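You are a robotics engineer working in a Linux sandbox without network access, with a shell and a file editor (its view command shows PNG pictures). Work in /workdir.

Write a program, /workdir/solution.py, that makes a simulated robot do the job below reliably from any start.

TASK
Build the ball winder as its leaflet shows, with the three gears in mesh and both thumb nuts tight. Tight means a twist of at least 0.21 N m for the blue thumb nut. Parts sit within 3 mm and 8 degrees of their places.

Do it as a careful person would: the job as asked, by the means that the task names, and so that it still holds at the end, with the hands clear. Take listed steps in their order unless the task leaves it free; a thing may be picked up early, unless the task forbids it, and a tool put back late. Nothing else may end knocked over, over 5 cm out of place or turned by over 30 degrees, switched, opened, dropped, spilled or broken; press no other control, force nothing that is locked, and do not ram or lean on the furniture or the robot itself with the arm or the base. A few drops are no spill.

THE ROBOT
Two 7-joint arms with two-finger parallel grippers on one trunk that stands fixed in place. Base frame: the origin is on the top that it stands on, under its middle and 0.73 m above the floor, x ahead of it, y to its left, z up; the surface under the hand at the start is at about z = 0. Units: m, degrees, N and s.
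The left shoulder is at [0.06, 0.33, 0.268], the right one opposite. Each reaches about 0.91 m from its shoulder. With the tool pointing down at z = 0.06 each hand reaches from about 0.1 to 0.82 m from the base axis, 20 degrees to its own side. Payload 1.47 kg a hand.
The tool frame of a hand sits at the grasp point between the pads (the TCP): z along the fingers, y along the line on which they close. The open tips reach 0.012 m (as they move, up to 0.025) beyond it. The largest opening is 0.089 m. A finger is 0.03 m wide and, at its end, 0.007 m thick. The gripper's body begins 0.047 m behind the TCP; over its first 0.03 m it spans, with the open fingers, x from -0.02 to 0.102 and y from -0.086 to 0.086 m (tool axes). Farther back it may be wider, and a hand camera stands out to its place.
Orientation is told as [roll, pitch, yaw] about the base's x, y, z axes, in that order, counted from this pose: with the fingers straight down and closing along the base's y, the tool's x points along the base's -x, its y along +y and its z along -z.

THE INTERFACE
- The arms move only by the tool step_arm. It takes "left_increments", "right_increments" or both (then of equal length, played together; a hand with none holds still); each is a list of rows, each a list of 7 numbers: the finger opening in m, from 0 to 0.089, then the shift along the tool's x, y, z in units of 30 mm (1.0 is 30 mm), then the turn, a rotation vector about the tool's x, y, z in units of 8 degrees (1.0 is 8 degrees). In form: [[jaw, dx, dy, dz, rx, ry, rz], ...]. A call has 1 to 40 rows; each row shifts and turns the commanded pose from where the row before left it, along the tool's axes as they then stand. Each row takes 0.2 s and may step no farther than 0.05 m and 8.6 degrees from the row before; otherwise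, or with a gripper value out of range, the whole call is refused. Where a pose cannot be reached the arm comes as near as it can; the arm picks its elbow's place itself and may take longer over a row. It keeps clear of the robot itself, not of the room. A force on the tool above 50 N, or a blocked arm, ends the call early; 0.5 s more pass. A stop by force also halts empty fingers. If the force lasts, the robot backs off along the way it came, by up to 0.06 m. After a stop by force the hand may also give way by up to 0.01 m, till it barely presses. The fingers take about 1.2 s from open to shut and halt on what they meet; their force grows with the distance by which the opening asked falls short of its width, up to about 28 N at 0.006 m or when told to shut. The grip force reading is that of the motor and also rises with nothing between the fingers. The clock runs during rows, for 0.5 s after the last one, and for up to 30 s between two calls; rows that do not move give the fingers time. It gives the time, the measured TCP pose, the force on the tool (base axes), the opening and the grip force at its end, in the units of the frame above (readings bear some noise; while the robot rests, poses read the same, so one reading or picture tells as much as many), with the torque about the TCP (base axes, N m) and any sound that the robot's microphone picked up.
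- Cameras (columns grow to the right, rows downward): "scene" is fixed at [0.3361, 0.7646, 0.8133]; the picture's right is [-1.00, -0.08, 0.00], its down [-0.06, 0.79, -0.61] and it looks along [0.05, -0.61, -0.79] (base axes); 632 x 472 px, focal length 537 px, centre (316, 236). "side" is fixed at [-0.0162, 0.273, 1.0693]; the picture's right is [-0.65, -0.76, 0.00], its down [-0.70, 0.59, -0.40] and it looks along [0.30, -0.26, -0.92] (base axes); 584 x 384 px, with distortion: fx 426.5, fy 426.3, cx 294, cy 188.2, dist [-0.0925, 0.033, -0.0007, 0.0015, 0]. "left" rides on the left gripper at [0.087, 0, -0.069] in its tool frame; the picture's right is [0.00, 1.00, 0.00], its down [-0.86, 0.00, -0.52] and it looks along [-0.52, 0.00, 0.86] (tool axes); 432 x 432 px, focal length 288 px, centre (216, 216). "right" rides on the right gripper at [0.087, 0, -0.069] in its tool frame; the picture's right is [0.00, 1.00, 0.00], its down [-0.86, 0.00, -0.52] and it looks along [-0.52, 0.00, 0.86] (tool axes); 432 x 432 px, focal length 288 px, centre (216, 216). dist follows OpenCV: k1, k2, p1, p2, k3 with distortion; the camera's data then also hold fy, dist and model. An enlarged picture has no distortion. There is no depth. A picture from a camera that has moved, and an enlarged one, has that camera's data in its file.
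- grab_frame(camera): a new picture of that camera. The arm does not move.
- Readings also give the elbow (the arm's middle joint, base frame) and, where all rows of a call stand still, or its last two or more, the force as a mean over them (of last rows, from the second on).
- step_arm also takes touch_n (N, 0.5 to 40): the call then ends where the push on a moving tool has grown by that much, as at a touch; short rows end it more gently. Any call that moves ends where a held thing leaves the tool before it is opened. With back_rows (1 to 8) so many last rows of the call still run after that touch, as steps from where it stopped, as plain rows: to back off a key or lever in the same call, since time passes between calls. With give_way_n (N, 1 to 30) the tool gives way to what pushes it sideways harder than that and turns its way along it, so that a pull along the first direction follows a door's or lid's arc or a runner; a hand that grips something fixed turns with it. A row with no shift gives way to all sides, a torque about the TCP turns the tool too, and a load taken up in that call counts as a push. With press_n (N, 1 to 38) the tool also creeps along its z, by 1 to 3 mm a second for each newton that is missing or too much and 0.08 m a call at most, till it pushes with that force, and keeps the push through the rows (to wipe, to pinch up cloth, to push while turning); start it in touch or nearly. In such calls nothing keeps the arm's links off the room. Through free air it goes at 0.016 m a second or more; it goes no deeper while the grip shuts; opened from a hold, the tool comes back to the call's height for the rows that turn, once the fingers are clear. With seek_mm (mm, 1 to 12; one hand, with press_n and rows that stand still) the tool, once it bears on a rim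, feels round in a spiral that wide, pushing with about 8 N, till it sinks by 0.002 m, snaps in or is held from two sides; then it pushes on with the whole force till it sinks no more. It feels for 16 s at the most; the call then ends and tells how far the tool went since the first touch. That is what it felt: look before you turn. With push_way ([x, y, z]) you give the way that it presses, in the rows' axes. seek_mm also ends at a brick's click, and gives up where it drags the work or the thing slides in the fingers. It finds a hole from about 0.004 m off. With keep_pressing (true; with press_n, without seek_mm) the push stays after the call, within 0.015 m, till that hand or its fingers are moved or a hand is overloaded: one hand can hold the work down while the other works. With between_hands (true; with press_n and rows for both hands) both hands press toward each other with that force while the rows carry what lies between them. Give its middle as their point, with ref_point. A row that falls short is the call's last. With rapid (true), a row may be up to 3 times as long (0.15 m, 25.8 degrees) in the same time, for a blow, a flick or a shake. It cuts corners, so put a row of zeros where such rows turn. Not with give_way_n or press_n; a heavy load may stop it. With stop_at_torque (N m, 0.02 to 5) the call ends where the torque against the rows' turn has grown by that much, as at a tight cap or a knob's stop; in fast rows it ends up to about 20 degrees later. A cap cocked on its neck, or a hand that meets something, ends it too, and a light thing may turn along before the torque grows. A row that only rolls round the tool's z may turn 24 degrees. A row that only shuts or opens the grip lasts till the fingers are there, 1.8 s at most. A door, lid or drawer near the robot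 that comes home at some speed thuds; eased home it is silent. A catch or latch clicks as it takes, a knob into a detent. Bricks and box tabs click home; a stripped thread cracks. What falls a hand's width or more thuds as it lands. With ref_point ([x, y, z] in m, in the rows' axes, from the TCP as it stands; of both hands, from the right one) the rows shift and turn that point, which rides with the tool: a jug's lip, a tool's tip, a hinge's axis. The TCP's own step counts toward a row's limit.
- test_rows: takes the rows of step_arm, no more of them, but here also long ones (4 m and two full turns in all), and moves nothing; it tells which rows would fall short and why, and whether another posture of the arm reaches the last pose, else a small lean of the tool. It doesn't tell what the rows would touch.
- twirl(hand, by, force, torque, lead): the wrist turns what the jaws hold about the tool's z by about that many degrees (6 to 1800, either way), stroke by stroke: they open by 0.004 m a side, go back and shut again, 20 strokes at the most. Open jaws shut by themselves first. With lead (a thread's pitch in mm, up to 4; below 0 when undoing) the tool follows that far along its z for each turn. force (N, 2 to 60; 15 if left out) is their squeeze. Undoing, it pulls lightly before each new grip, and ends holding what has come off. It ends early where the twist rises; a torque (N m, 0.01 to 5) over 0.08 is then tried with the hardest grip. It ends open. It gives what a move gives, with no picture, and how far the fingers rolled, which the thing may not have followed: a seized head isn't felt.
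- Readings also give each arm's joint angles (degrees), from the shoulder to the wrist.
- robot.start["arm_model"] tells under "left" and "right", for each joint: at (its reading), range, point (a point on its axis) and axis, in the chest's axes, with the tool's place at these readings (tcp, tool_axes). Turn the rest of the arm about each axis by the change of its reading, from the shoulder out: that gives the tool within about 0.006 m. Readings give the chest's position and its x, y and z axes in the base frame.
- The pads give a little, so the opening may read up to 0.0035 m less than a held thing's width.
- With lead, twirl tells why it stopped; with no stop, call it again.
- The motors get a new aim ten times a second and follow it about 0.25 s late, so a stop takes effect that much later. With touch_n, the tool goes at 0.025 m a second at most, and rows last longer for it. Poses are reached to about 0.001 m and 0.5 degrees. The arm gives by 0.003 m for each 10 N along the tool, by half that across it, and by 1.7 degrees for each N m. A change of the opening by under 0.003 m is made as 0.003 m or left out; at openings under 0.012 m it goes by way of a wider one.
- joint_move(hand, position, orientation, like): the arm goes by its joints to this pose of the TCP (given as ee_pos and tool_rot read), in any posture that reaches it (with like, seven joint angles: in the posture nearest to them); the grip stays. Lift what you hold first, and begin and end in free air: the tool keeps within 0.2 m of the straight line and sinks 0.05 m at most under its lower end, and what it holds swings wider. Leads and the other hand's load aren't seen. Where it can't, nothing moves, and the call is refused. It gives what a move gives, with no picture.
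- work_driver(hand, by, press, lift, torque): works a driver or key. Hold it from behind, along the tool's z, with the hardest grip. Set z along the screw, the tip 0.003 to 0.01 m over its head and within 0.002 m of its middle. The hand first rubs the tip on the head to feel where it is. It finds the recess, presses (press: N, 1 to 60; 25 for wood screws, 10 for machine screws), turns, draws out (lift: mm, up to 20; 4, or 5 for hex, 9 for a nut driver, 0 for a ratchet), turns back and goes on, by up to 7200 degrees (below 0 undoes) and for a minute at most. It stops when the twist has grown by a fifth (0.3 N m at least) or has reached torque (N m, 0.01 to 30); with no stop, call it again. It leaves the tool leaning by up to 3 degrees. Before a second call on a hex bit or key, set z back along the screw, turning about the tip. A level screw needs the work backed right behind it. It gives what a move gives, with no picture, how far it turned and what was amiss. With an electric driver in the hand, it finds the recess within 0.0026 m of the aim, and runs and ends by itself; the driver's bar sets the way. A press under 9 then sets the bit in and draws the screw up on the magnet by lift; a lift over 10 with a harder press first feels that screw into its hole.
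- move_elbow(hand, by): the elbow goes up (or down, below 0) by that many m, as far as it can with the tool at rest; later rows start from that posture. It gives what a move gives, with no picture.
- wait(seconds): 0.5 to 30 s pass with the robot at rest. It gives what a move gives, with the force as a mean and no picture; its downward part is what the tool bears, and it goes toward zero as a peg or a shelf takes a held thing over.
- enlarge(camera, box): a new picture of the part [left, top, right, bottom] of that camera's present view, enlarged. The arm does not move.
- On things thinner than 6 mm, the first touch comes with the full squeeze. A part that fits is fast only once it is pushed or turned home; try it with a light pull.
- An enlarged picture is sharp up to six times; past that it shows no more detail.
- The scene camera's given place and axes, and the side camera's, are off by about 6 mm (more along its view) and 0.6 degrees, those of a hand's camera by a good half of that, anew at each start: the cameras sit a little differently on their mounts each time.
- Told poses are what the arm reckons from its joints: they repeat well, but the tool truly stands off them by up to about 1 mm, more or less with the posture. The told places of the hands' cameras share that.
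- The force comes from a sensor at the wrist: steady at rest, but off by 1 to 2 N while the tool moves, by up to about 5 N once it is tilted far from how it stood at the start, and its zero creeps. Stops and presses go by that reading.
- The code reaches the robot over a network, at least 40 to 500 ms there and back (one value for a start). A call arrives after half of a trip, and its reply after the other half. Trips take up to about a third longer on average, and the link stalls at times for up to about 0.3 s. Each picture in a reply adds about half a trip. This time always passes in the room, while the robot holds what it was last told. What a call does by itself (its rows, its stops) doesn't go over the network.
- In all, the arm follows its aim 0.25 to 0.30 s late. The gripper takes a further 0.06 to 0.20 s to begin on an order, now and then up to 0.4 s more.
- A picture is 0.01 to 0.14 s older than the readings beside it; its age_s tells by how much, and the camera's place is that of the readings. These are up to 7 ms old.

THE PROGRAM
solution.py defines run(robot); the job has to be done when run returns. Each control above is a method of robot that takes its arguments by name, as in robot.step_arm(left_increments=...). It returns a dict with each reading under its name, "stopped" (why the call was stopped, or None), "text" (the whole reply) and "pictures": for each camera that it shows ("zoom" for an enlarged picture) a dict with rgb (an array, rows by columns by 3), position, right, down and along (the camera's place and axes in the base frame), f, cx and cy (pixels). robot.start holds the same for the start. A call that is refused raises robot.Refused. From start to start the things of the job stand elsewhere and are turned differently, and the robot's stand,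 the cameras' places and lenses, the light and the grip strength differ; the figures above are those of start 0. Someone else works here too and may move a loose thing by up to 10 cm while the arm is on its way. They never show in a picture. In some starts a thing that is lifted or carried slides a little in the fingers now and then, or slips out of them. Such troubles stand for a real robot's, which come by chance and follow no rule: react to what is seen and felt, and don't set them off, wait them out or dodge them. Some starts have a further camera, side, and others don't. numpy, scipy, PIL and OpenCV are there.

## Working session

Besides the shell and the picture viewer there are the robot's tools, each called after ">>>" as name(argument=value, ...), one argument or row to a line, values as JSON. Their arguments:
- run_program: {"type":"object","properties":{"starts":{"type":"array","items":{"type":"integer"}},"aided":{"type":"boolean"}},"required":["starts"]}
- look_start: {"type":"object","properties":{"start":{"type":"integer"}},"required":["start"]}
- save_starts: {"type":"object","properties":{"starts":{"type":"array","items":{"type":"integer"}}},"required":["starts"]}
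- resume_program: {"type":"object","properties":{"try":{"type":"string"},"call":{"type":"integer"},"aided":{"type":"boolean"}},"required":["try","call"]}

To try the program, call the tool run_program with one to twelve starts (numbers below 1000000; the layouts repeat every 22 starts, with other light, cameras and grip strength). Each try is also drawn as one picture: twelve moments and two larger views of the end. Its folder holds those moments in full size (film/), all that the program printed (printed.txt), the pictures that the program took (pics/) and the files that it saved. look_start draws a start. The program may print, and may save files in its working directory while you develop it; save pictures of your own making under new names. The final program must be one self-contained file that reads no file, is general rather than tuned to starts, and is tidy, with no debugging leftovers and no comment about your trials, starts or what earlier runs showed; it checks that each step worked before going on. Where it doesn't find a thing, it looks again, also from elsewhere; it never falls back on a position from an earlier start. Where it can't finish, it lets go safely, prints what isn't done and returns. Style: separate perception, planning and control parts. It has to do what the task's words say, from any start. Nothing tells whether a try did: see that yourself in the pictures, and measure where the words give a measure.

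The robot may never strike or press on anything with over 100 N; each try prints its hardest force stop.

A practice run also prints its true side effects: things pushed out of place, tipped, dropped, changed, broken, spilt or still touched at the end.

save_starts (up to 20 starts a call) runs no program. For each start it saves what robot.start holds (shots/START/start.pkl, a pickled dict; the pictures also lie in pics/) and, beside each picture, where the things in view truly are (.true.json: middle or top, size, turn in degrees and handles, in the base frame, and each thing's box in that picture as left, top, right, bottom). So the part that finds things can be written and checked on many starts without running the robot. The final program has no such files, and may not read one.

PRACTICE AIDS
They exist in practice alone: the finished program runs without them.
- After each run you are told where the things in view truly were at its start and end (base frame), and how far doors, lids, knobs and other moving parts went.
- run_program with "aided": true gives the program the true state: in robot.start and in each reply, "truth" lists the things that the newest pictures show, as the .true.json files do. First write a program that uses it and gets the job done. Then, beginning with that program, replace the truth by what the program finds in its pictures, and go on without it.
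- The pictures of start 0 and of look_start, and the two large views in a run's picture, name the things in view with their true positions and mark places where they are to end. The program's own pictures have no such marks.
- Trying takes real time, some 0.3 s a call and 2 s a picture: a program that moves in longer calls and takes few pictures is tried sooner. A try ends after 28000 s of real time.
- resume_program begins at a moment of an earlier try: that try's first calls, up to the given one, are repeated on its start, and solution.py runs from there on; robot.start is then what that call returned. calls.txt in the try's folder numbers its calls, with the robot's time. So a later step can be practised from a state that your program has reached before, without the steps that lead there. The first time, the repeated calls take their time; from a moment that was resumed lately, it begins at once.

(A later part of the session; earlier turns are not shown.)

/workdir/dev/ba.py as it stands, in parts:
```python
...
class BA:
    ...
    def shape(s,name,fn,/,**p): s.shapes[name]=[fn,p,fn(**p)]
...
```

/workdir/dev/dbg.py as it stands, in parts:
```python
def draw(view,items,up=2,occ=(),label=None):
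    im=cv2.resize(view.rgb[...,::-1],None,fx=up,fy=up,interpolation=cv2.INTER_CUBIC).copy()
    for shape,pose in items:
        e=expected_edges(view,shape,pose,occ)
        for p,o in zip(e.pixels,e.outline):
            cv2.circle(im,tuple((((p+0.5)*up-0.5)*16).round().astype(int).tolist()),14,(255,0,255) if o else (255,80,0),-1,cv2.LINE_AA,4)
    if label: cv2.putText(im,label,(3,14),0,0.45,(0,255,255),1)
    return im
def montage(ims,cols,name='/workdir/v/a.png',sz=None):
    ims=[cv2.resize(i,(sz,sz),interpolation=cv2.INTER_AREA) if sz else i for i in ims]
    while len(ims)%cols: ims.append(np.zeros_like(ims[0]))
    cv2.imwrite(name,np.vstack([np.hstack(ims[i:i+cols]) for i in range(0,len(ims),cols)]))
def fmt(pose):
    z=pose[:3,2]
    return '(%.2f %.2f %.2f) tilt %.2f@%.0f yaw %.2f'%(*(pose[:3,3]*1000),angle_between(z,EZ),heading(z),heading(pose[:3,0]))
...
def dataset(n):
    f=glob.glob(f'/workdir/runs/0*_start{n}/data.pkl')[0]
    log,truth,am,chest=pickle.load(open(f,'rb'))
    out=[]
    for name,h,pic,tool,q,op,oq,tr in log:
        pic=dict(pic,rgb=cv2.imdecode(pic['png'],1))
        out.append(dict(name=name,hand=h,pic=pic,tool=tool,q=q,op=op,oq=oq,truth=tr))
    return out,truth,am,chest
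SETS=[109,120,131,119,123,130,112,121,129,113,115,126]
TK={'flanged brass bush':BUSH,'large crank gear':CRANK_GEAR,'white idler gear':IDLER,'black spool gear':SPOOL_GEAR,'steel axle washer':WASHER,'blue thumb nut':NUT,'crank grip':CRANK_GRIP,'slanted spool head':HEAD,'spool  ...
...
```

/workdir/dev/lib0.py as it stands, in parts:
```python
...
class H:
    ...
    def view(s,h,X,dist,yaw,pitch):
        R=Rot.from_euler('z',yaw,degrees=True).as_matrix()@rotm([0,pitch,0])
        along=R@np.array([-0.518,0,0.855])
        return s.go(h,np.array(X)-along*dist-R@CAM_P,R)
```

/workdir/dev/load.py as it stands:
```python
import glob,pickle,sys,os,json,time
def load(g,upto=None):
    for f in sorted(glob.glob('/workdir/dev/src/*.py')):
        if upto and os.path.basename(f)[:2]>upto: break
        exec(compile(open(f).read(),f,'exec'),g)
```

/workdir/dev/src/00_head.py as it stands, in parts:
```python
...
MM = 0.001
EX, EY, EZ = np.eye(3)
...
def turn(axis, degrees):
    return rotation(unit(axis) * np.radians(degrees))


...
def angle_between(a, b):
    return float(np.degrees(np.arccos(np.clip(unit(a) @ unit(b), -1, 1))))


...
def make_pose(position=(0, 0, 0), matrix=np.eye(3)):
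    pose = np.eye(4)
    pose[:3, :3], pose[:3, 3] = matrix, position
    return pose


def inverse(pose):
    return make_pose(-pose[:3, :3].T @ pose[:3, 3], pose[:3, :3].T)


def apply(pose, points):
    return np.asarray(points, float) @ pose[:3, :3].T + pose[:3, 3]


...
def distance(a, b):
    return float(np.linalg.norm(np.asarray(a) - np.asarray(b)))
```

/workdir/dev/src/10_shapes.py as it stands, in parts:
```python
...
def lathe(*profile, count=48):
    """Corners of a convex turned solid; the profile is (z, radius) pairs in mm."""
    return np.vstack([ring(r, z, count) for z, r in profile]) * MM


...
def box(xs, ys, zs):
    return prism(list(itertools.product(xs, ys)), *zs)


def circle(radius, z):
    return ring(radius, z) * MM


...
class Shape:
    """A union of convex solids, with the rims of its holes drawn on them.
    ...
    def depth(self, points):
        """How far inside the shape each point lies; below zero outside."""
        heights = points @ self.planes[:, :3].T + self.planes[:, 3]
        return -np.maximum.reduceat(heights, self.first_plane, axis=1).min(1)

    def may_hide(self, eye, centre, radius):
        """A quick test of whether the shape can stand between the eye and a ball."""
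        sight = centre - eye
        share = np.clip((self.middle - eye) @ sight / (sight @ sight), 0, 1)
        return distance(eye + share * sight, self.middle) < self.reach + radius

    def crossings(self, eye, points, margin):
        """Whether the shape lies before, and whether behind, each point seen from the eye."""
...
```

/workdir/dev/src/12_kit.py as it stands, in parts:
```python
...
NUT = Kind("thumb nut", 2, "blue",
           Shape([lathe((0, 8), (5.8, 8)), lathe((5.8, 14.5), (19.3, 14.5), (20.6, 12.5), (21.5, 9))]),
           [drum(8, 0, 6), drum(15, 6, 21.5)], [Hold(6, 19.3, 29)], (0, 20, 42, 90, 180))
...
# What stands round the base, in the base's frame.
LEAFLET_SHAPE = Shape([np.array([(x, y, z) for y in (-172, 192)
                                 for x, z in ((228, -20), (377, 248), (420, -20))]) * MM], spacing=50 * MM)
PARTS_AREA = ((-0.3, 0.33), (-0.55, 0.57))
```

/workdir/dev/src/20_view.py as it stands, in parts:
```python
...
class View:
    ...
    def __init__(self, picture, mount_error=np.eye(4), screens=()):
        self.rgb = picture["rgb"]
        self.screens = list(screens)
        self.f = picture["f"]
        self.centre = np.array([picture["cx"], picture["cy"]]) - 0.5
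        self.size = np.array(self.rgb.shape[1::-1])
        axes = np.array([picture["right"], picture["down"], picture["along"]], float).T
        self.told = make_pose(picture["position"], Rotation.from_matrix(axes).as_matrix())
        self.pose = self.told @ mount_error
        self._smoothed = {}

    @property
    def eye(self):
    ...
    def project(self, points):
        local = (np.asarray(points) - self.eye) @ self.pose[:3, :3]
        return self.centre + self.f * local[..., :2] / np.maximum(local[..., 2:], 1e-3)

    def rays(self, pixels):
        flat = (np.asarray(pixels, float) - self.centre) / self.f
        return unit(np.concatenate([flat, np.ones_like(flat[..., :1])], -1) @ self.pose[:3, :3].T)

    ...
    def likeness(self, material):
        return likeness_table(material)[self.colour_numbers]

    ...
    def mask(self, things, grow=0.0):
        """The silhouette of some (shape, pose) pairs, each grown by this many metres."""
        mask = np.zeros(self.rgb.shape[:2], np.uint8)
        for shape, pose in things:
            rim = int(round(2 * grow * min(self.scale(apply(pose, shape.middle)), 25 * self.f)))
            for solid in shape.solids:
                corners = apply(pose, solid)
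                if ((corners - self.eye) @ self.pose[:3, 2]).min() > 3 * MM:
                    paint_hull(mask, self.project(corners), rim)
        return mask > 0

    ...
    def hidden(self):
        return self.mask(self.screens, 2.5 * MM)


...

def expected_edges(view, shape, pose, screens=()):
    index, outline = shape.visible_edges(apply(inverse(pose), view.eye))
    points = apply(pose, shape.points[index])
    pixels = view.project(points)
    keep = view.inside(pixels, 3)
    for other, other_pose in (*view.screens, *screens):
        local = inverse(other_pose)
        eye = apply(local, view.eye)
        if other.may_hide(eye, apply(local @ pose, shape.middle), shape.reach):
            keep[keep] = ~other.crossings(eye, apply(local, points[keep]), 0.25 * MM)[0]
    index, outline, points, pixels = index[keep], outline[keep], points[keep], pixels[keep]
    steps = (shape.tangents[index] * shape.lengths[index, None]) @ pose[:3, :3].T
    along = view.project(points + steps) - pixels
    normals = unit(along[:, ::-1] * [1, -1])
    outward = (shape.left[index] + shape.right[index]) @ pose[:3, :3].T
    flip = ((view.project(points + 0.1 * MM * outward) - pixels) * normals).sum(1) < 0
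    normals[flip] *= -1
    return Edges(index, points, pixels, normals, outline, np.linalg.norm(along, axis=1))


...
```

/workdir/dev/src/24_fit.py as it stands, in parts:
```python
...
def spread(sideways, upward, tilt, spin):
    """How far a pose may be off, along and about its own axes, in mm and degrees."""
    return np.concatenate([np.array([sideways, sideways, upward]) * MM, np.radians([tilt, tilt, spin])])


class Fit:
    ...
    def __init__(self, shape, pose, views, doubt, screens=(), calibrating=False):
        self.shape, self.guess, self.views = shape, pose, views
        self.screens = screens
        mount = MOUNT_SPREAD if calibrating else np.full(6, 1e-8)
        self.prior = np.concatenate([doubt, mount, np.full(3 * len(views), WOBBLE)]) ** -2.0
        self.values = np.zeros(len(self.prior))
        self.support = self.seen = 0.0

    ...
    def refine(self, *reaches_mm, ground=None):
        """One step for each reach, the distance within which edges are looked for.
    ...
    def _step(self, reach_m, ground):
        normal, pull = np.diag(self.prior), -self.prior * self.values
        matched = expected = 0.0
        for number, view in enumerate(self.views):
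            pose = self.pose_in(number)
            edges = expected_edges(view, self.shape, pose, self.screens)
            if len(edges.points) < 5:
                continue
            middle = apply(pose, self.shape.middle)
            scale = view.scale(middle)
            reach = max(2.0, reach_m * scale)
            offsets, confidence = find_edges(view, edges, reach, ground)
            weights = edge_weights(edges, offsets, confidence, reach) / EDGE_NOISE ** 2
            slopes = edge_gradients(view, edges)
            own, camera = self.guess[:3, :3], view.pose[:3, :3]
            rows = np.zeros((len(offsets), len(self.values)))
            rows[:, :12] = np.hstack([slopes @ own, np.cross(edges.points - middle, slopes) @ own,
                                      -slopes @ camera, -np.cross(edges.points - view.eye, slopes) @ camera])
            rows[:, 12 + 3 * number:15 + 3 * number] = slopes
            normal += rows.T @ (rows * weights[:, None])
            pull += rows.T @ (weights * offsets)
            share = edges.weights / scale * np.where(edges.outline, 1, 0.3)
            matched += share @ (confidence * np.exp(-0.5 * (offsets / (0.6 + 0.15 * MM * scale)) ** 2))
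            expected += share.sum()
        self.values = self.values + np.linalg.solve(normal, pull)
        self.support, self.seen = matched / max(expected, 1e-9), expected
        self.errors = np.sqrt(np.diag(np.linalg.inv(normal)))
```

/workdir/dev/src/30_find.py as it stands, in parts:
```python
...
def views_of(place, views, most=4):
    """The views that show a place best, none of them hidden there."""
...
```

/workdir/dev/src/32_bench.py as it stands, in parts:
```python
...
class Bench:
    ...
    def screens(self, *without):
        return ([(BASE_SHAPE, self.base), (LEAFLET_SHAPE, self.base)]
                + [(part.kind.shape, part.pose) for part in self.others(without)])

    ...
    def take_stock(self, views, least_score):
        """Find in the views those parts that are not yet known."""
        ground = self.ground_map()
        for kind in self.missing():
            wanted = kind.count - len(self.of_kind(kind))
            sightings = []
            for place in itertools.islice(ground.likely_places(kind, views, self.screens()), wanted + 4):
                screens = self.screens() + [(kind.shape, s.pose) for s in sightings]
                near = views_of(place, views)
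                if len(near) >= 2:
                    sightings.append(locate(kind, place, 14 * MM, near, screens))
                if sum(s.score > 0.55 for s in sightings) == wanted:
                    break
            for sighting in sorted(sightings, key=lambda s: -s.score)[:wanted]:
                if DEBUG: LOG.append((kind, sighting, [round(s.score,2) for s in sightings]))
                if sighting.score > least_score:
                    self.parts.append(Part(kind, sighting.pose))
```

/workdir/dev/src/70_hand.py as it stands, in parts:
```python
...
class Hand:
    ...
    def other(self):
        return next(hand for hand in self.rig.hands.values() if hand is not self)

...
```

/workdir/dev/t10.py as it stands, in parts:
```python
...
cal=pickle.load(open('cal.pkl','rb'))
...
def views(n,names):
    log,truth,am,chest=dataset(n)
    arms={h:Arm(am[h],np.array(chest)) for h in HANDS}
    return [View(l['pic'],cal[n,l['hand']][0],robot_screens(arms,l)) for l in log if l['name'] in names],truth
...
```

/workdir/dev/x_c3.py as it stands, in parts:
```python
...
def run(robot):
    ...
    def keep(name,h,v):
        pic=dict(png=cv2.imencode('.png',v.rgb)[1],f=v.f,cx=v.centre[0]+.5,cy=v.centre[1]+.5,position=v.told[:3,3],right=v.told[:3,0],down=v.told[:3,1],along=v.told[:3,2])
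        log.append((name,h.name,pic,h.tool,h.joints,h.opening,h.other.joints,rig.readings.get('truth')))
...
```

View /workdir/v/inv109.png

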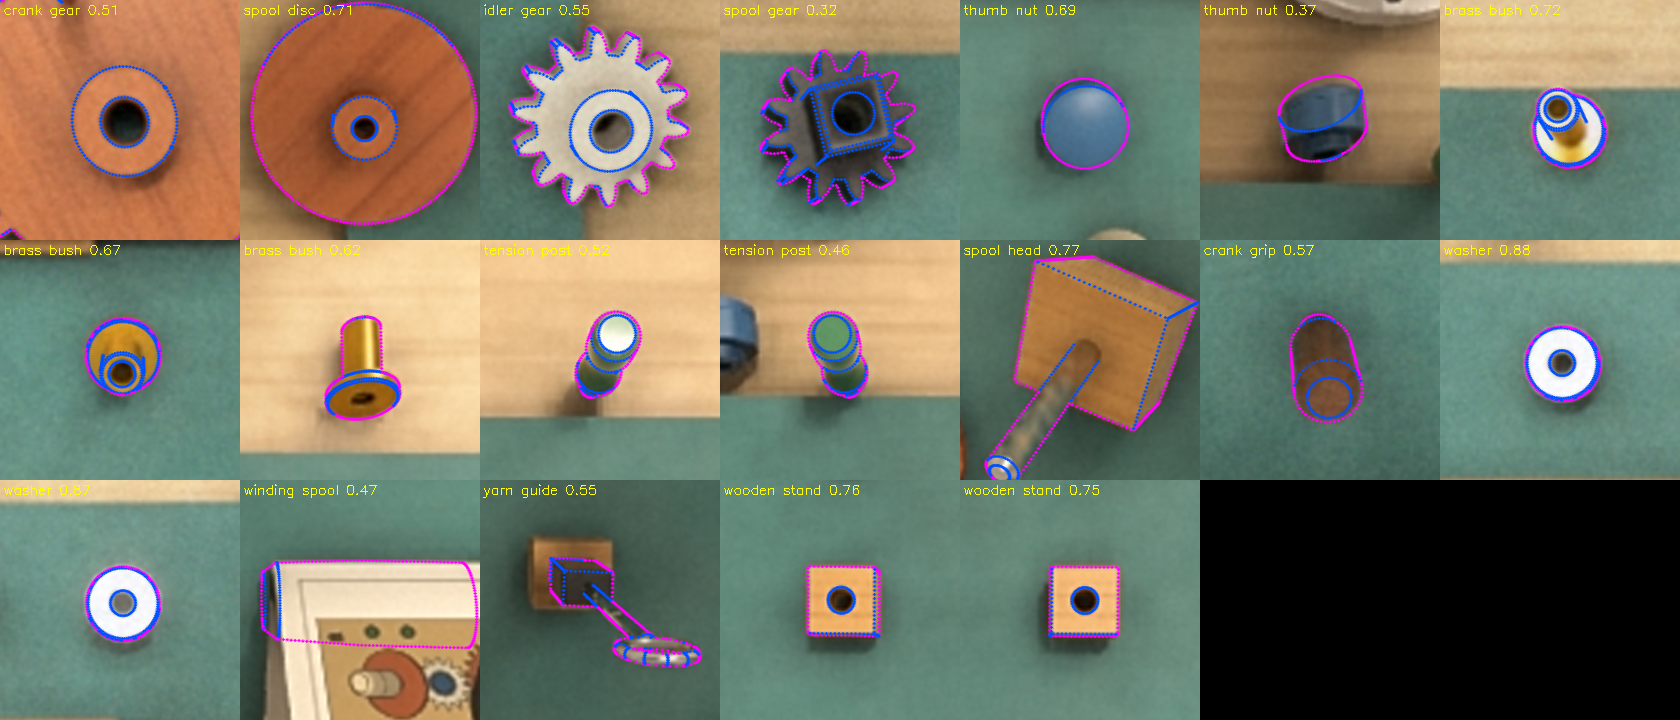

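```bash
cd /workdir/dev; python3 -c "
import cProfile,pstats,sys
sys.argv=['t10.py','120']
cProfile.run(open('t10.py').read(),'/tmp/p')
pstats.Stats('/tmp/p').sort_stats('cumtime').print_stats(28)" | cut -c1-150 | tail -36
```

```text
         9975267 function calls (9959264 primitive calls) in 58.800 seconds

   Ordered by: cumulative time
   List reduced from 2395 to 28 due to restriction <28>

   ncalls  tottime  percall  cumtime  percall filename:lineno(function)
    401/1    0.021    0.000   58.818   58.818 {built-in method builtins.exec}
        1    0.004    0.004   56.066   56.066 /workdir/dev/src/32_bench.py:41(take_stock)
       40    0.025    0.001   50.409    1.260 /workdir/dev/src/30_find.py:107(locate)
      332    0.013    0.000   32.932    0.099 /workdir/dev/src/24_fit.py:42(refine)
      998    0.739    0.001   32.919    0.033 /workdir/dev/src/24_fit.py:51(_step)
     3250    2.103    0.001   25.851    0.008 /workdir/dev/src/20_view.py:137(expected_edges)
       72    0.004    0.000   20.421    0.284 /workdir/dev/src/30_find.py:75(settle)
    18436    0.044    0.000   13.940    0.001 {built-in method builtins.sorted}
     1563    0.015    0.000   13.847    0.009 /workdir/dev/src/30_find.py:112(<genexpr>)
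     1434    0.874    0.001   13.832    0.010 /workdir/dev/src/30_find.py:40(best_pose)
    10748    6.484    0.001   11.478    0.001 /workdir/dev/src/10_shapes.py:99(crossings)
       27    0.002    0.000   10.534    0.390 /workdir/dev/src/30_find.py:83(turned_to_teeth)
     5121    9.349    0.002    9.349    0.002 {matchTemplate}
     3250    0.483    0.000    8.282    0.003 /workdir/dev/src/10_shapes.py:110(visible_edges)
   186284    1.877    0.000    5.798    0.000 /workdir/dev/src/10_shapes.py:93(may_hide)
       56    0.004    0.000    5.610    0.100 /workdir/dev/src/30_find.py:157(likely_places)
       13    0.647    0.050    5.548    0.427 /workdir/dev/src/30_find.py:146(likeness)
    21564    4.531    0.000    4.531    0.000 {method 'reduceat' of 'numpy.ufunc' objects}
16700/15610    0.021    0.000    4.102    0.000 {built-in method builtins.max}
        9    0.000    0.000    4.091    0.455 /workdir/dev/src/30_find.py:89(turned_to_marker)
      152    0.001    0.000    4.081    0.027 /workdir/dev/src/30_find.py:92(<lambda>)
      152    0.002    0.000    4.080    0.027 /workdir/dev/src/30_find.py:59(edge_support)
     1453    0.568    0.000    3.939    0.003 /workdir/dev/src/20_view.py:97(mask)
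     2989    1.842    0.001    3.836    0.001 /workdir/dev/src/20_view.py:157(find_edges)
    92338    3.299    0.000    3.426    0.000 /workdir/dev/src/20_view.py:63(project)
   103892    0.630    0.000    2.765    0.000 /workdir/dev/src/20_view.py:113(paint_hull)
   195996    1.368    0.000    2.752    0.000 /workdir/dev/src/00_head.py:72(inverse)
```

```bash
cd /workdir/dev; cat > t11.py <<'EOF'
import sys; sys.argv=sys.argv[:1]; __name__='x'
exec(open('t10.py').read())
V,truth=views(109,('survey','first'))
B=cal[109,'right'][1]
ims=[]
for v in V:
    im=v.rgb[...,::-1].copy()
    m=v.mask([(LEAFLET_SHAPE,B)]).astype(np.uint8)
    cv2.drawContours(im,cv2.findContours(m,cv2.RETR_LIST,cv2.CHAIN_APPROX_NONE)[0],-1,(255,0,255),1)
    cv2.drawContours(im,cv2.findContours(v.hidden.astype(np.uint8),cv2.RETR_LIST,cv2.CHAIN_APPROX_NONE)[0],-1,(255,255,0),1)
    ims.append(im)
montage([ims[i] for i in (0,4,5,6,7,11,12,13)],4)
log,truth,*_=dataset(109)
ims=[]
for n in (109,120,131,119):
    log,truth,*_=dataset(n)
    for l in log:
        if isinstance(l['name'],int) and 'nut' in truth[l['name']]['name']: ims.append(l['pic']['rgb'][...,::-1].copy())
montage(ims,4,'/workdir/v/b.png')
EOF
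python3 t11.py
```

```text
(no output)
```

View /workdir/v/a.png

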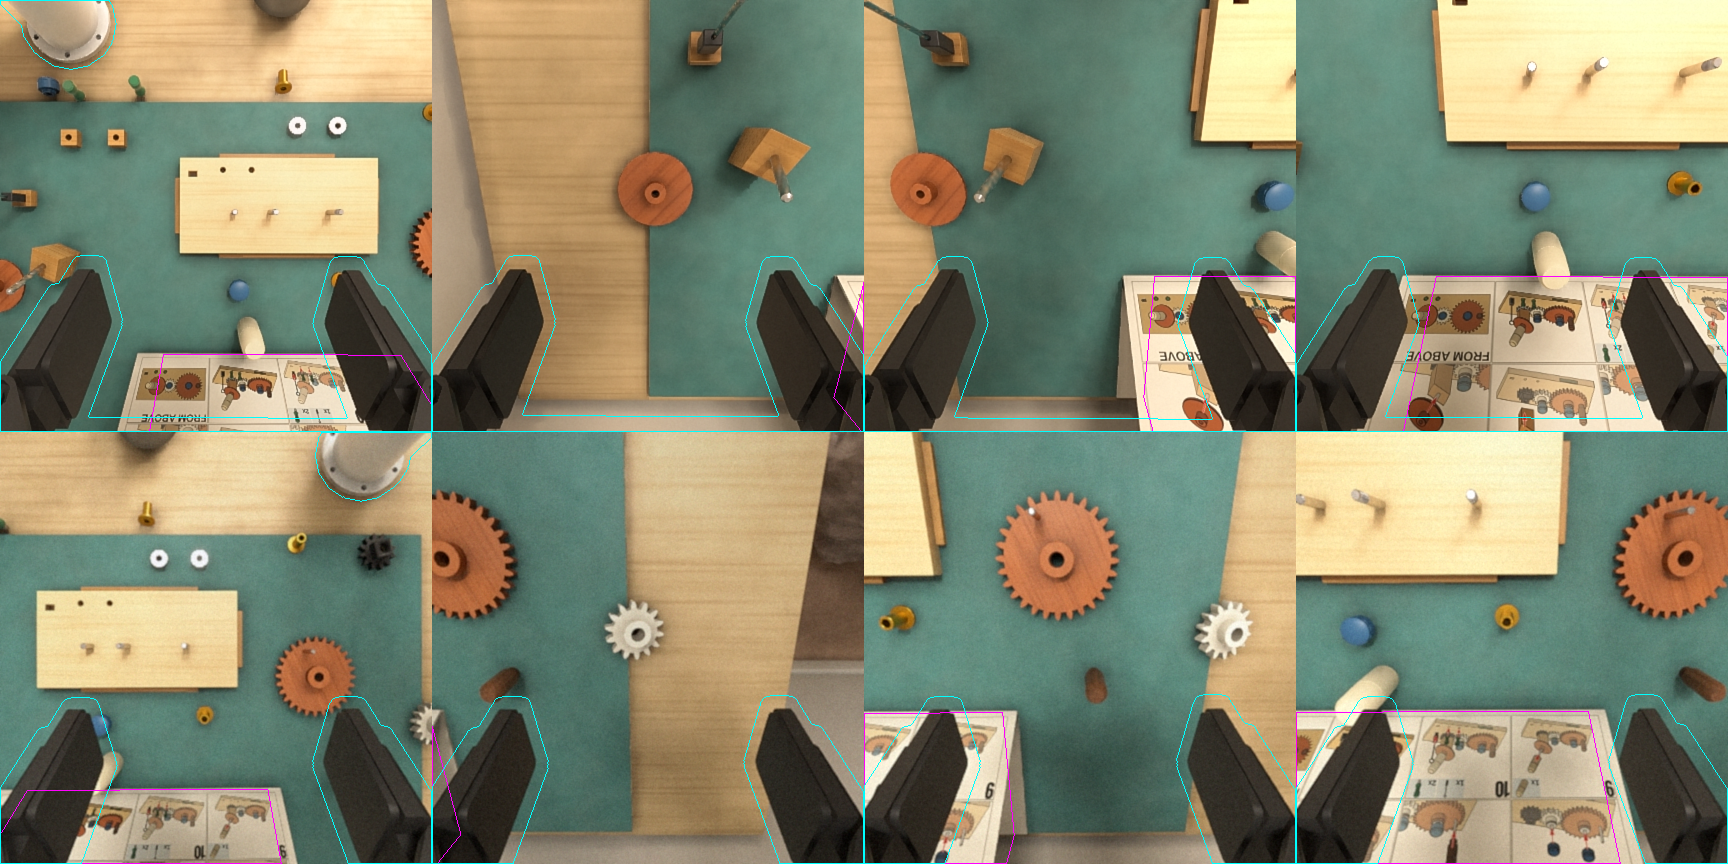

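View /workdir/v/b.png

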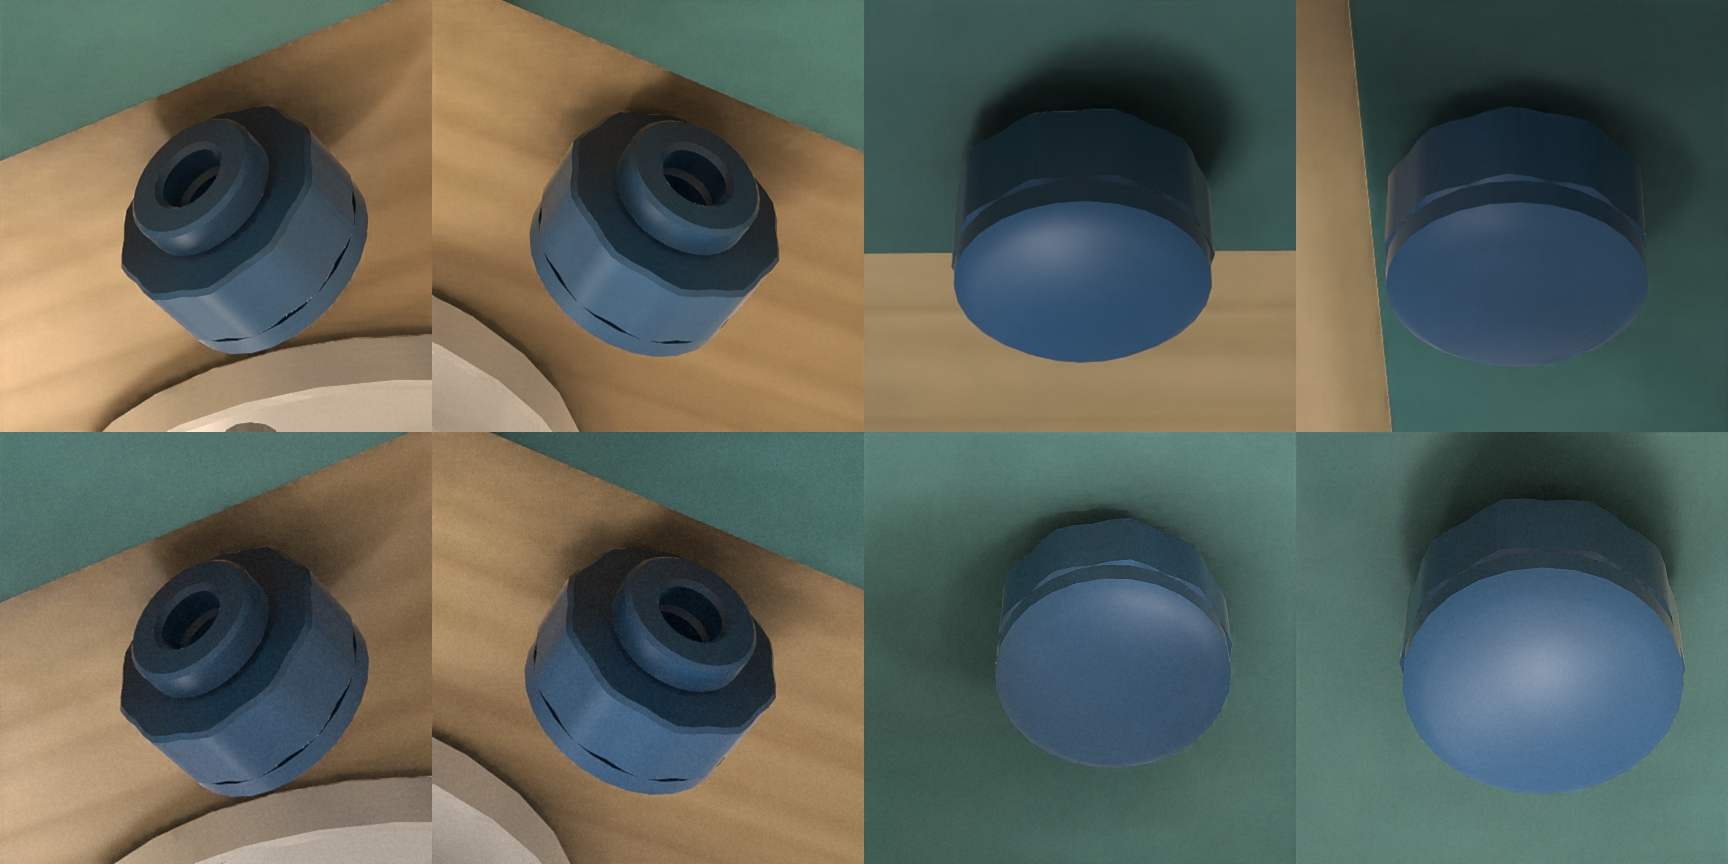

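```bash
cd /workdir/dev; cat > t11.py <<'EOF'
import sys; sys.argv=sys.argv[:1]; __name__='x'
exec(open('t10.py').read())
for n in SETS[:9]:
    V,truth=views(n,('survey','first'))
    B=cal[n,'right'][1]
    S=Shape([apply(make_pose([0.229,0,-0.019],turn(EY,-60)),box((0,297),(-210,210),(-1,0)))],spacing=0.004)
    f=Fit(S,B,V,spread(15,5,2,2)).refine(20,15,10,8,5,3,2,1.5,1,1)
    print(n,fmt(inverse(B)@f.pose),'%.2f'%f.support,B[:3,3]*1000)
montage([draw(V[i],[(S,f.pose)],1) for i in (0,4,5,6,7,11,12,13)],4)
EOF
python3 t11.py
```

```text
109 (-4.82 -0.55 4.48) tilt 0.38@2 yaw 0.14 0.88 [344.87 -10.24  29.09]
120 (-4.51 -0.04 4.75) tilt 0.36@-34 yaw 0.15 0.91 [344.52 -58.96  29.34]
131 (-5.10 -0.60 6.30) tilt 0.56@-10 yaw 0.15 0.89 [344.65  -9.65  29.14]
119 (-5.19 -0.89 5.46) tilt 0.31@-28 yaw 0.27 0.89 [295.3   89.6   29.02]
123 (-5.25 -0.87 5.44) tilt 0.41@-27 yaw 0.21 0.90 [343.59  39.83  29.13]
130 (-4.31 0.16 4.81) tilt 0.49@-6 yaw 0.02 0.90 [344.56  89.57  29.18]
112 (-5.04 -0.51 5.29) tilt 0.25@-7 yaw -0.05 0.94 [344.78  39.34  29.12]
121 (-4.51 -0.40 3.01) tilt 0.38@-82 yaw 0.24 0.90 [345.04  40.54  28.6 ]
129 (-4.42 -0.25 3.39) tilt 0.09@178 yaw -0.16 0.89 [344.83  40.23  29.06]
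```

View /workdir/v/a.png

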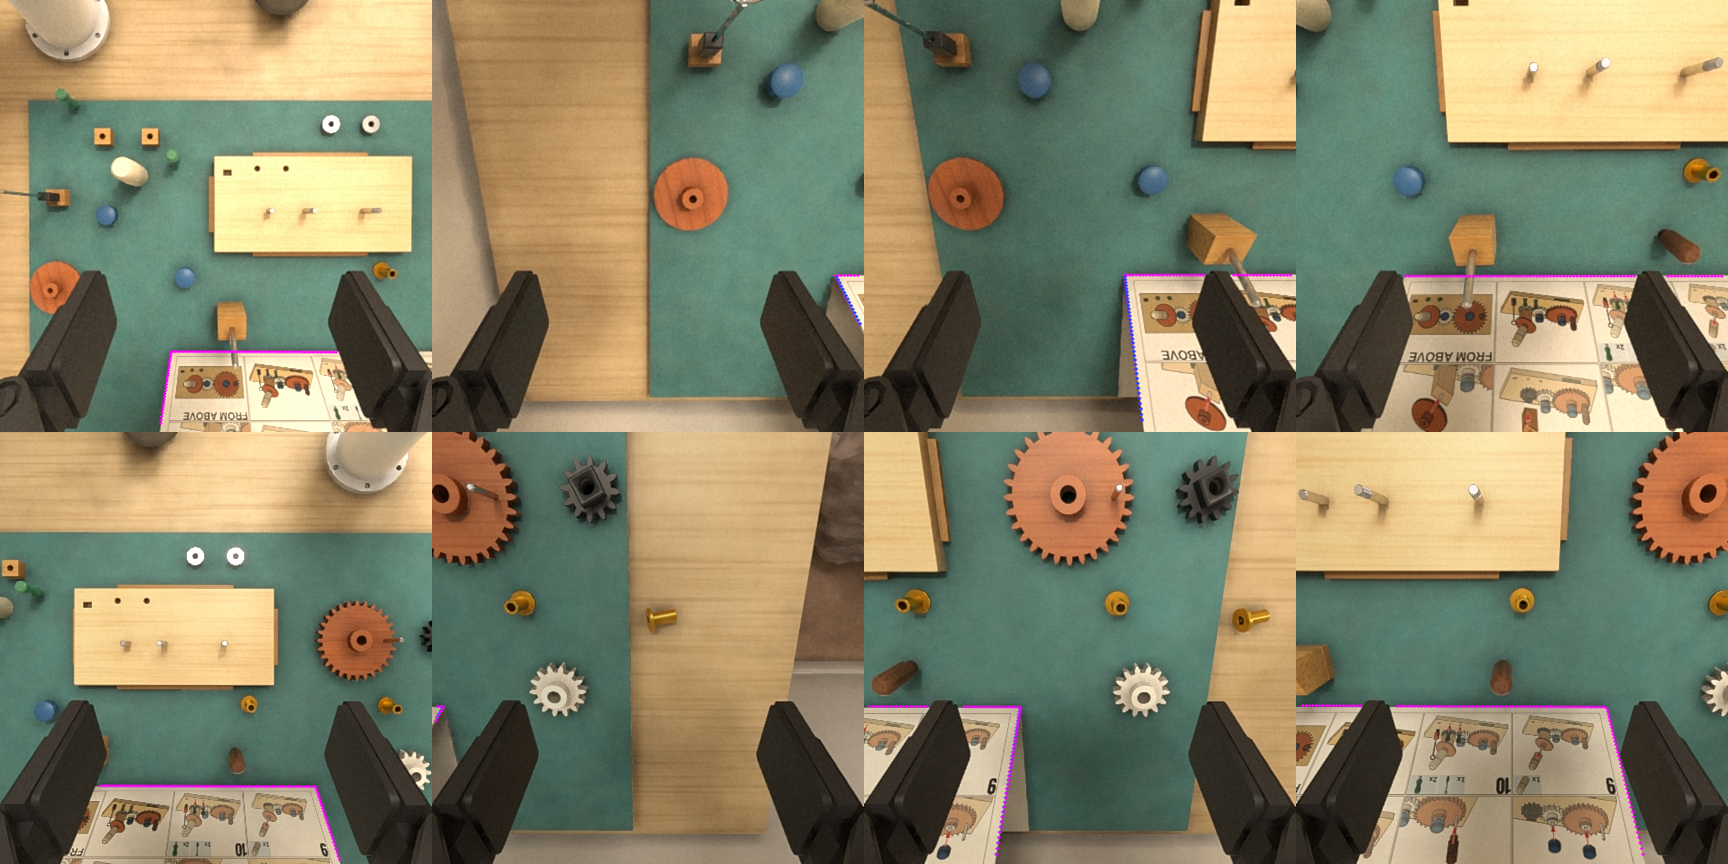

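```bash
cd /workdir/dev; python3 - <<'EOF'
import re
p='src/12_kit.py';s=open(p).read()
s=s.replace("for y in (-172, 192)","for y in (-211, 211)").replace("((228, -20), (377, 248), (420, -20))","((220, -20), (373, 245), (420, -20))")
s=s.replace("lathe((5.8, 14.5), (19.3, 14.5), (20.6, 12.5), (21.5, 9))]),","lathe((5.8, 14.5), (19.3, 14.5), (20.6, 12.5), (21.5, 9))],\n                 [circle(4.6, 0)[::-1]]),")
open(p,'w').write(s)
p='src/20_view.py';s=open(p).read()
s=s.replace("""        self.screens = list(screens)
        self.f =""","""        self.f =""")
s=s.replace("""        self._smoothed = {}

""","""        self.screens = [screen for screen in screens if self.may_show(*screen)]
        self._smoothed = {}

    def may_show(self, shape, pose):
        sight = apply(pose, shape.middle) - self.eye
        half_field = angle_between(*self.rays([(0, 0), self.size])) / 2
        size = np.degrees(np.arcsin(min(1, shape.reach / np.linalg.norm(sight))))
        return size == 90 or angle_between(sight, self.rays(self.size / 2)) < half_field + size + 2

""")
s=s.replace("""        for shape, pose in things:
            rim =""","""        for shape, pose in things:
            if not self.may_show(shape, pose):
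                continue
            rim =""")
s=s.replace("""def expected_edges(view, shape, pose, screens=()):
""","""def screens_before(view, shape, pose, screens, margin=0.0):
    \"\"\"Those of the view's own screens, and of the given ones, that may hide some of a shape.\"\"\"
    middle = apply(pose, shape.middle)
    return [(other, place) for other, place in (*view.screens, *screens)
            if other.may_hide(*apply(inverse(place), [view.eye, middle]), shape.reach + margin)]


def expected_edges(view, shape, pose, screens):
""")
s=s.replace("""    for other, other_pose in (*view.screens, *screens):
        local = inverse(other_pose)
        eye = apply(local, view.eye)
        if other.may_hide(eye, apply(local @ pose, shape.middle), shape.reach):
            keep[keep] = ~other.crossings(eye, apply(local, points[keep]), 0.25 * MM)[0]
""","""    for other, place in screens:
        local = inverse(place)
        keep[keep] = ~other.crossings(apply(local, view.eye), apply(local, points[keep]), 0.25 * MM)[0]
""")
open(p,'w').write(s)
p='src/10_shapes.py';s=open(p).read()
s=s.replace("""        sight = centre - eye
        share = np.clip((self.middle - eye) @ sight / (sight @ sight), 0, 1)
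        return distance(eye + share * sight, self.middle) < self.reach + radius
""","""        shares = np.linspace(0, 1, 40)
        sight = eye + shares[:, None] * (centre - eye)
        return bool((self.depth(sight) > -radius * shares - distance(eye, centre) / 78).any())
""")
open(p,'w').write(s)
p='src/24_fit.py';s=open(p).read()
s=s.replace("        self.screens = screens\n","        self.screens = [screens_before(view, shape, pose, screens, doubt[0]) for view in views]\n")
s=s.replace("expected_edges(view, self.shape, pose, self.screens)","expected_edges(view, self.shape, pose, self.screens[number])")
open(p,'w').write(s)
p='dbg.py';s=open(p).read()
s=s.replace("e=expected_edges(view,shape,pose,occ)","e=expected_edges(view,shape,pose,screens_before(view,shape,pose,occ))")
open(p,'w').write(s)
EOF
sed -i 's/\[round(s.score,2) for s in sightings\]/[round(float(s.score),2) for s in sightings]/' src/32_bench.py
export OMP_NUM_THREADS=1 OPENBLAS_NUM_THREADS=1
(python3 t10.py 109 120 131 119 123 130 > /tmp/o1 2>&1 &); python3 t10.py 112 121 129 113 115 126 > /tmp/o2 2>&1; sleep 15; cat /tmp/o1 /tmp/o2
```

```text
== 109 26.2s 22
  spool gear     0.32 (214.77 345.09 7.41) tilt 1.46@113 yaw 13.29 | d 0.7 tilt 0 yaw -167 [0.32, 0.05, 0.03, 0.03]
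  thumb nut      0.69 (470.94 -67.52 8.78) tilt 0.43@142 yaw 0.00 | d 419.8 tilt 89 yaw 95 [0.69, 0.37, 0.0, 0.0, 0.3, 0.12]
  thumb nut      0.37 (169.25 -351.94 5.08) tilt 39.67@-143 yaw -143.98 | d 2.2 tilt 89 yaw 95 [0.69, 0.37, 0.0, 0.0, 0.3, 0.12]
  missing []
== 120 22.4s 22
  spool gear     0.44 (192.89 196.89 9.58) tilt 1.01@-162 yaw 4.60 | d 0.9 tilt 0 yaw 4 [0.44, 0.03, 0.04, 0.0]
  tension post   0.44 (527.26 -190.22 9.46) tilt 1.00@142 yaw 0.00 | d 1.1 tilt 0 yaw 122 [0.44, 0.0, 0.0, 0.09, 0.1, 0.03]
  tension post   0.10 (561.16 -157.66 36.27) tilt 88.19@-87 yaw -88.71 | d 36.2 tilt 0 yaw 122 [0.44, 0.0, 0.0, 0.09, 0.1, 0.03]
  yarn guide     0.44 (334.92 -438.90 14.23) tilt 0.19@177 yaw 88.98 | d 1.2 tilt 0 yaw -90 [0.44, 0.0, 0.0, 0.0]
  missing ['tension post']
== 131 17.1s 22
  spool gear     0.29 (215.10 345.42 8.24) tilt 9.90@132 yaw 14.17 | d 1.9 tilt 0 yaw -167 [0.29, 0.04, 0.03, 0.05]
  thumb nut      0.70 (470.68 -66.82 8.85) tilt 0.23@141 yaw 0.00 | d 420.1 tilt 89 yaw 95 [0.7, 0.43, 0.0, 0.0, 0.13, 0.0]
  thumb nut      0.43 (172.10 -354.45 6.91) tilt 48.07@-171 yaw -161.52 | d 1.8 tilt 89 yaw 95 [0.7, 0.43, 0.0, 0.0, 0.13, 0.0]
  tension post   0.43 (178.99 -309.02 0.83) tilt 0.60@51 yaw -0.00 | d 0.2 tilt 0 yaw 155 [0.43, 0.51, 0.0, 0.0, 0.0, 0.0]
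  missing ['spool gear']
== 119 18.4s 22
  winding spool  0.31 (54.39 -19.10 16.24) tilt 90.94@125 yaw -54.61 | d 211.3 tilt 90 yaw -87 [0.0, 0.05, 0.31, 0.0, 0.0]
  yarn guide     0.00 (33.71 -13.68 9.30) tilt 0.00@0 yaw 60.00 | d 373.5 tilt 0 yaw -90 [0.0, 0.0, 0.0, 0.0]
Traceback (most recent call last):
  File "/workdir/dev/t10.py", line 31, in <module>
    v=views_of(m,V)[0];p=v.project(m).astype(int);im=np.pad(draw(v,[(kind.shape,s.pose)],3),((120,120),(120,120),(0,0)))
      ~~~~~~~~~~~~~^^^
IndexError: list index out of range
== 112 20.4s 22
  idler gear     0.45 (498.45 445.36 9.49) tilt 0.69@-166 yaw 21.44 | d 1.7 tilt 0 yaw -43 [0.45, 0.0, 0.0, 0.0]
  spool gear     0.45 (272.46 460.59 22.68) tilt 178.62@-49 yaw 132.56 | d 1.8 tilt 0 yaw -47 [0.45, 0.04, 0.04]
  tension post   0.38 (306.90 -349.04 9.07) tilt 2.64@-121 yaw -0.03 | d 0.3 tilt 0 yaw -83 [0.38, 0.11, 0.0, 0.0, 0.0, 0.0]
  tension post   0.11 (306.67 -350.39 67.75) tilt 177.69@105 yaw -179.99 | d 0.7 tilt 0 yaw -83 [0.38, 0.11, 0.0, 0.0, 0.0, 0.0]
  yarn guide     0.36 (334.71 -340.53 14.45) tilt 0.71@-60 yaw 98.92 | d 1.3 tilt 0 yaw -90 [0.36, 0.0, 0.0, 0.0, 0.09]
  wooden stand   0.73 (243.41 -271.35 9.68) tilt 5.47@25 yaw 1.84 | d 0.0 tilt 0 yaw 0 [0.71, 0.73]
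  missing ['tension post']
== 121 29.5s 22
  spool gear     0.37 (415.06 457.63 8.11) tilt 0.54@172 yaw 8.73 | d 0.7 tilt 0 yaw 9 [0.37, 0.0, 0.05, 0.03, 0.02]
  tension post   0.31 (485.77 -45.19 67.64) tilt 178.72@-37 yaw -179.99 | d 1.3 tilt 0 yaw -44 [0.31, 0.45, 0.0, 0.0, 0.11, 0.25]
  missing []
== 129 21.4s 22
  idler gear     0.18 (549.35 390.41 7.45) tilt 14.60@96 yaw 0.57 | d 5.5 tilt 0 yaw -154 [0.0, 0.18, 0.0, 0.0, 0.0]
  tension post   0.36 (196.40 -314.70 8.57) tilt 0.45@65 yaw -0.00 | d 0.7 tilt 0 yaw -132 [0.34, 0.36, 0.16, 0.0, 0.0, 0.0]
  tension post   0.34 (279.41 -163.33 8.98) tilt 0.32@150 yaw 0.00 | d 0.4 tilt 0 yaw -4 [0.34, 0.36, 0.16, 0.0, 0.0, 0.0]
  crank grip     0.41 (519.18 128.73 15.77) tilt 1.64@179 yaw 0.00 | d 2.0 tilt 0 yaw 33 [0.41, 0.14, 0.0, 0.0, 0.0]
  winding spool  0.27 (57.67 18.09 33.13) tilt 89.61@-108 yaw -108.01 | d 327.0 tilt 0 yaw 150 [0.18, 0.0, 0.0, 0.27, 0.0]
Traceback (most recent call last):
  File "/workdir/dev/t10.py", line 31, in <module>
    v=views_of(m,V)[0];p=v.project(m).astype(int);im=np.pad(draw(v,[(kind.shape,s.pose)],3),((120,120),(120,120),(0,0)))
      ~~~~~~~~~~~~~^^^
IndexError: list index out of range
```

```bash
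cd /workdir/dev; cat > t12.py <<'EOF'
import sys; A=sys.argv[1:]; sys.argv=sys.argv[:1]; __name__='x'
exec(open('t10.py').read())
ims=[]
for a in A:
    n,name=a.split(':');n=int(n)
    V,truth=views(n,('survey','first','base'))
    for t in truth:
        if name in t['name']:
            k=TK[t['name']];c=np.array(t['centre']);row=[]
            for v in views_of(c,V):
                p=v.project(c);M=np.array([[3,0,110-3*p[0]],[0,3,110-3*p[1]]])
                row+=[cv2.warpAffine(v.rgb[...,::-1].copy(),M,(220,220),flags=cv2.INTER_CUBIC),cv2.warpAffine(np.dstack([(v.likeness(k.colour)*255).astype(np.uint8)]*2+[(v.hidden*255).astype(np.uint8)]),M,(220,220))]
            ims+=row+[np.zeros((220,220,3),np.uint8)]*(8-len(row))
montage(ims,8)
EOF
python3 t12.py 120:post 119:winding 119:wire 129:winding 129:idler 131:black 112:post
```

```text
(no output)
```

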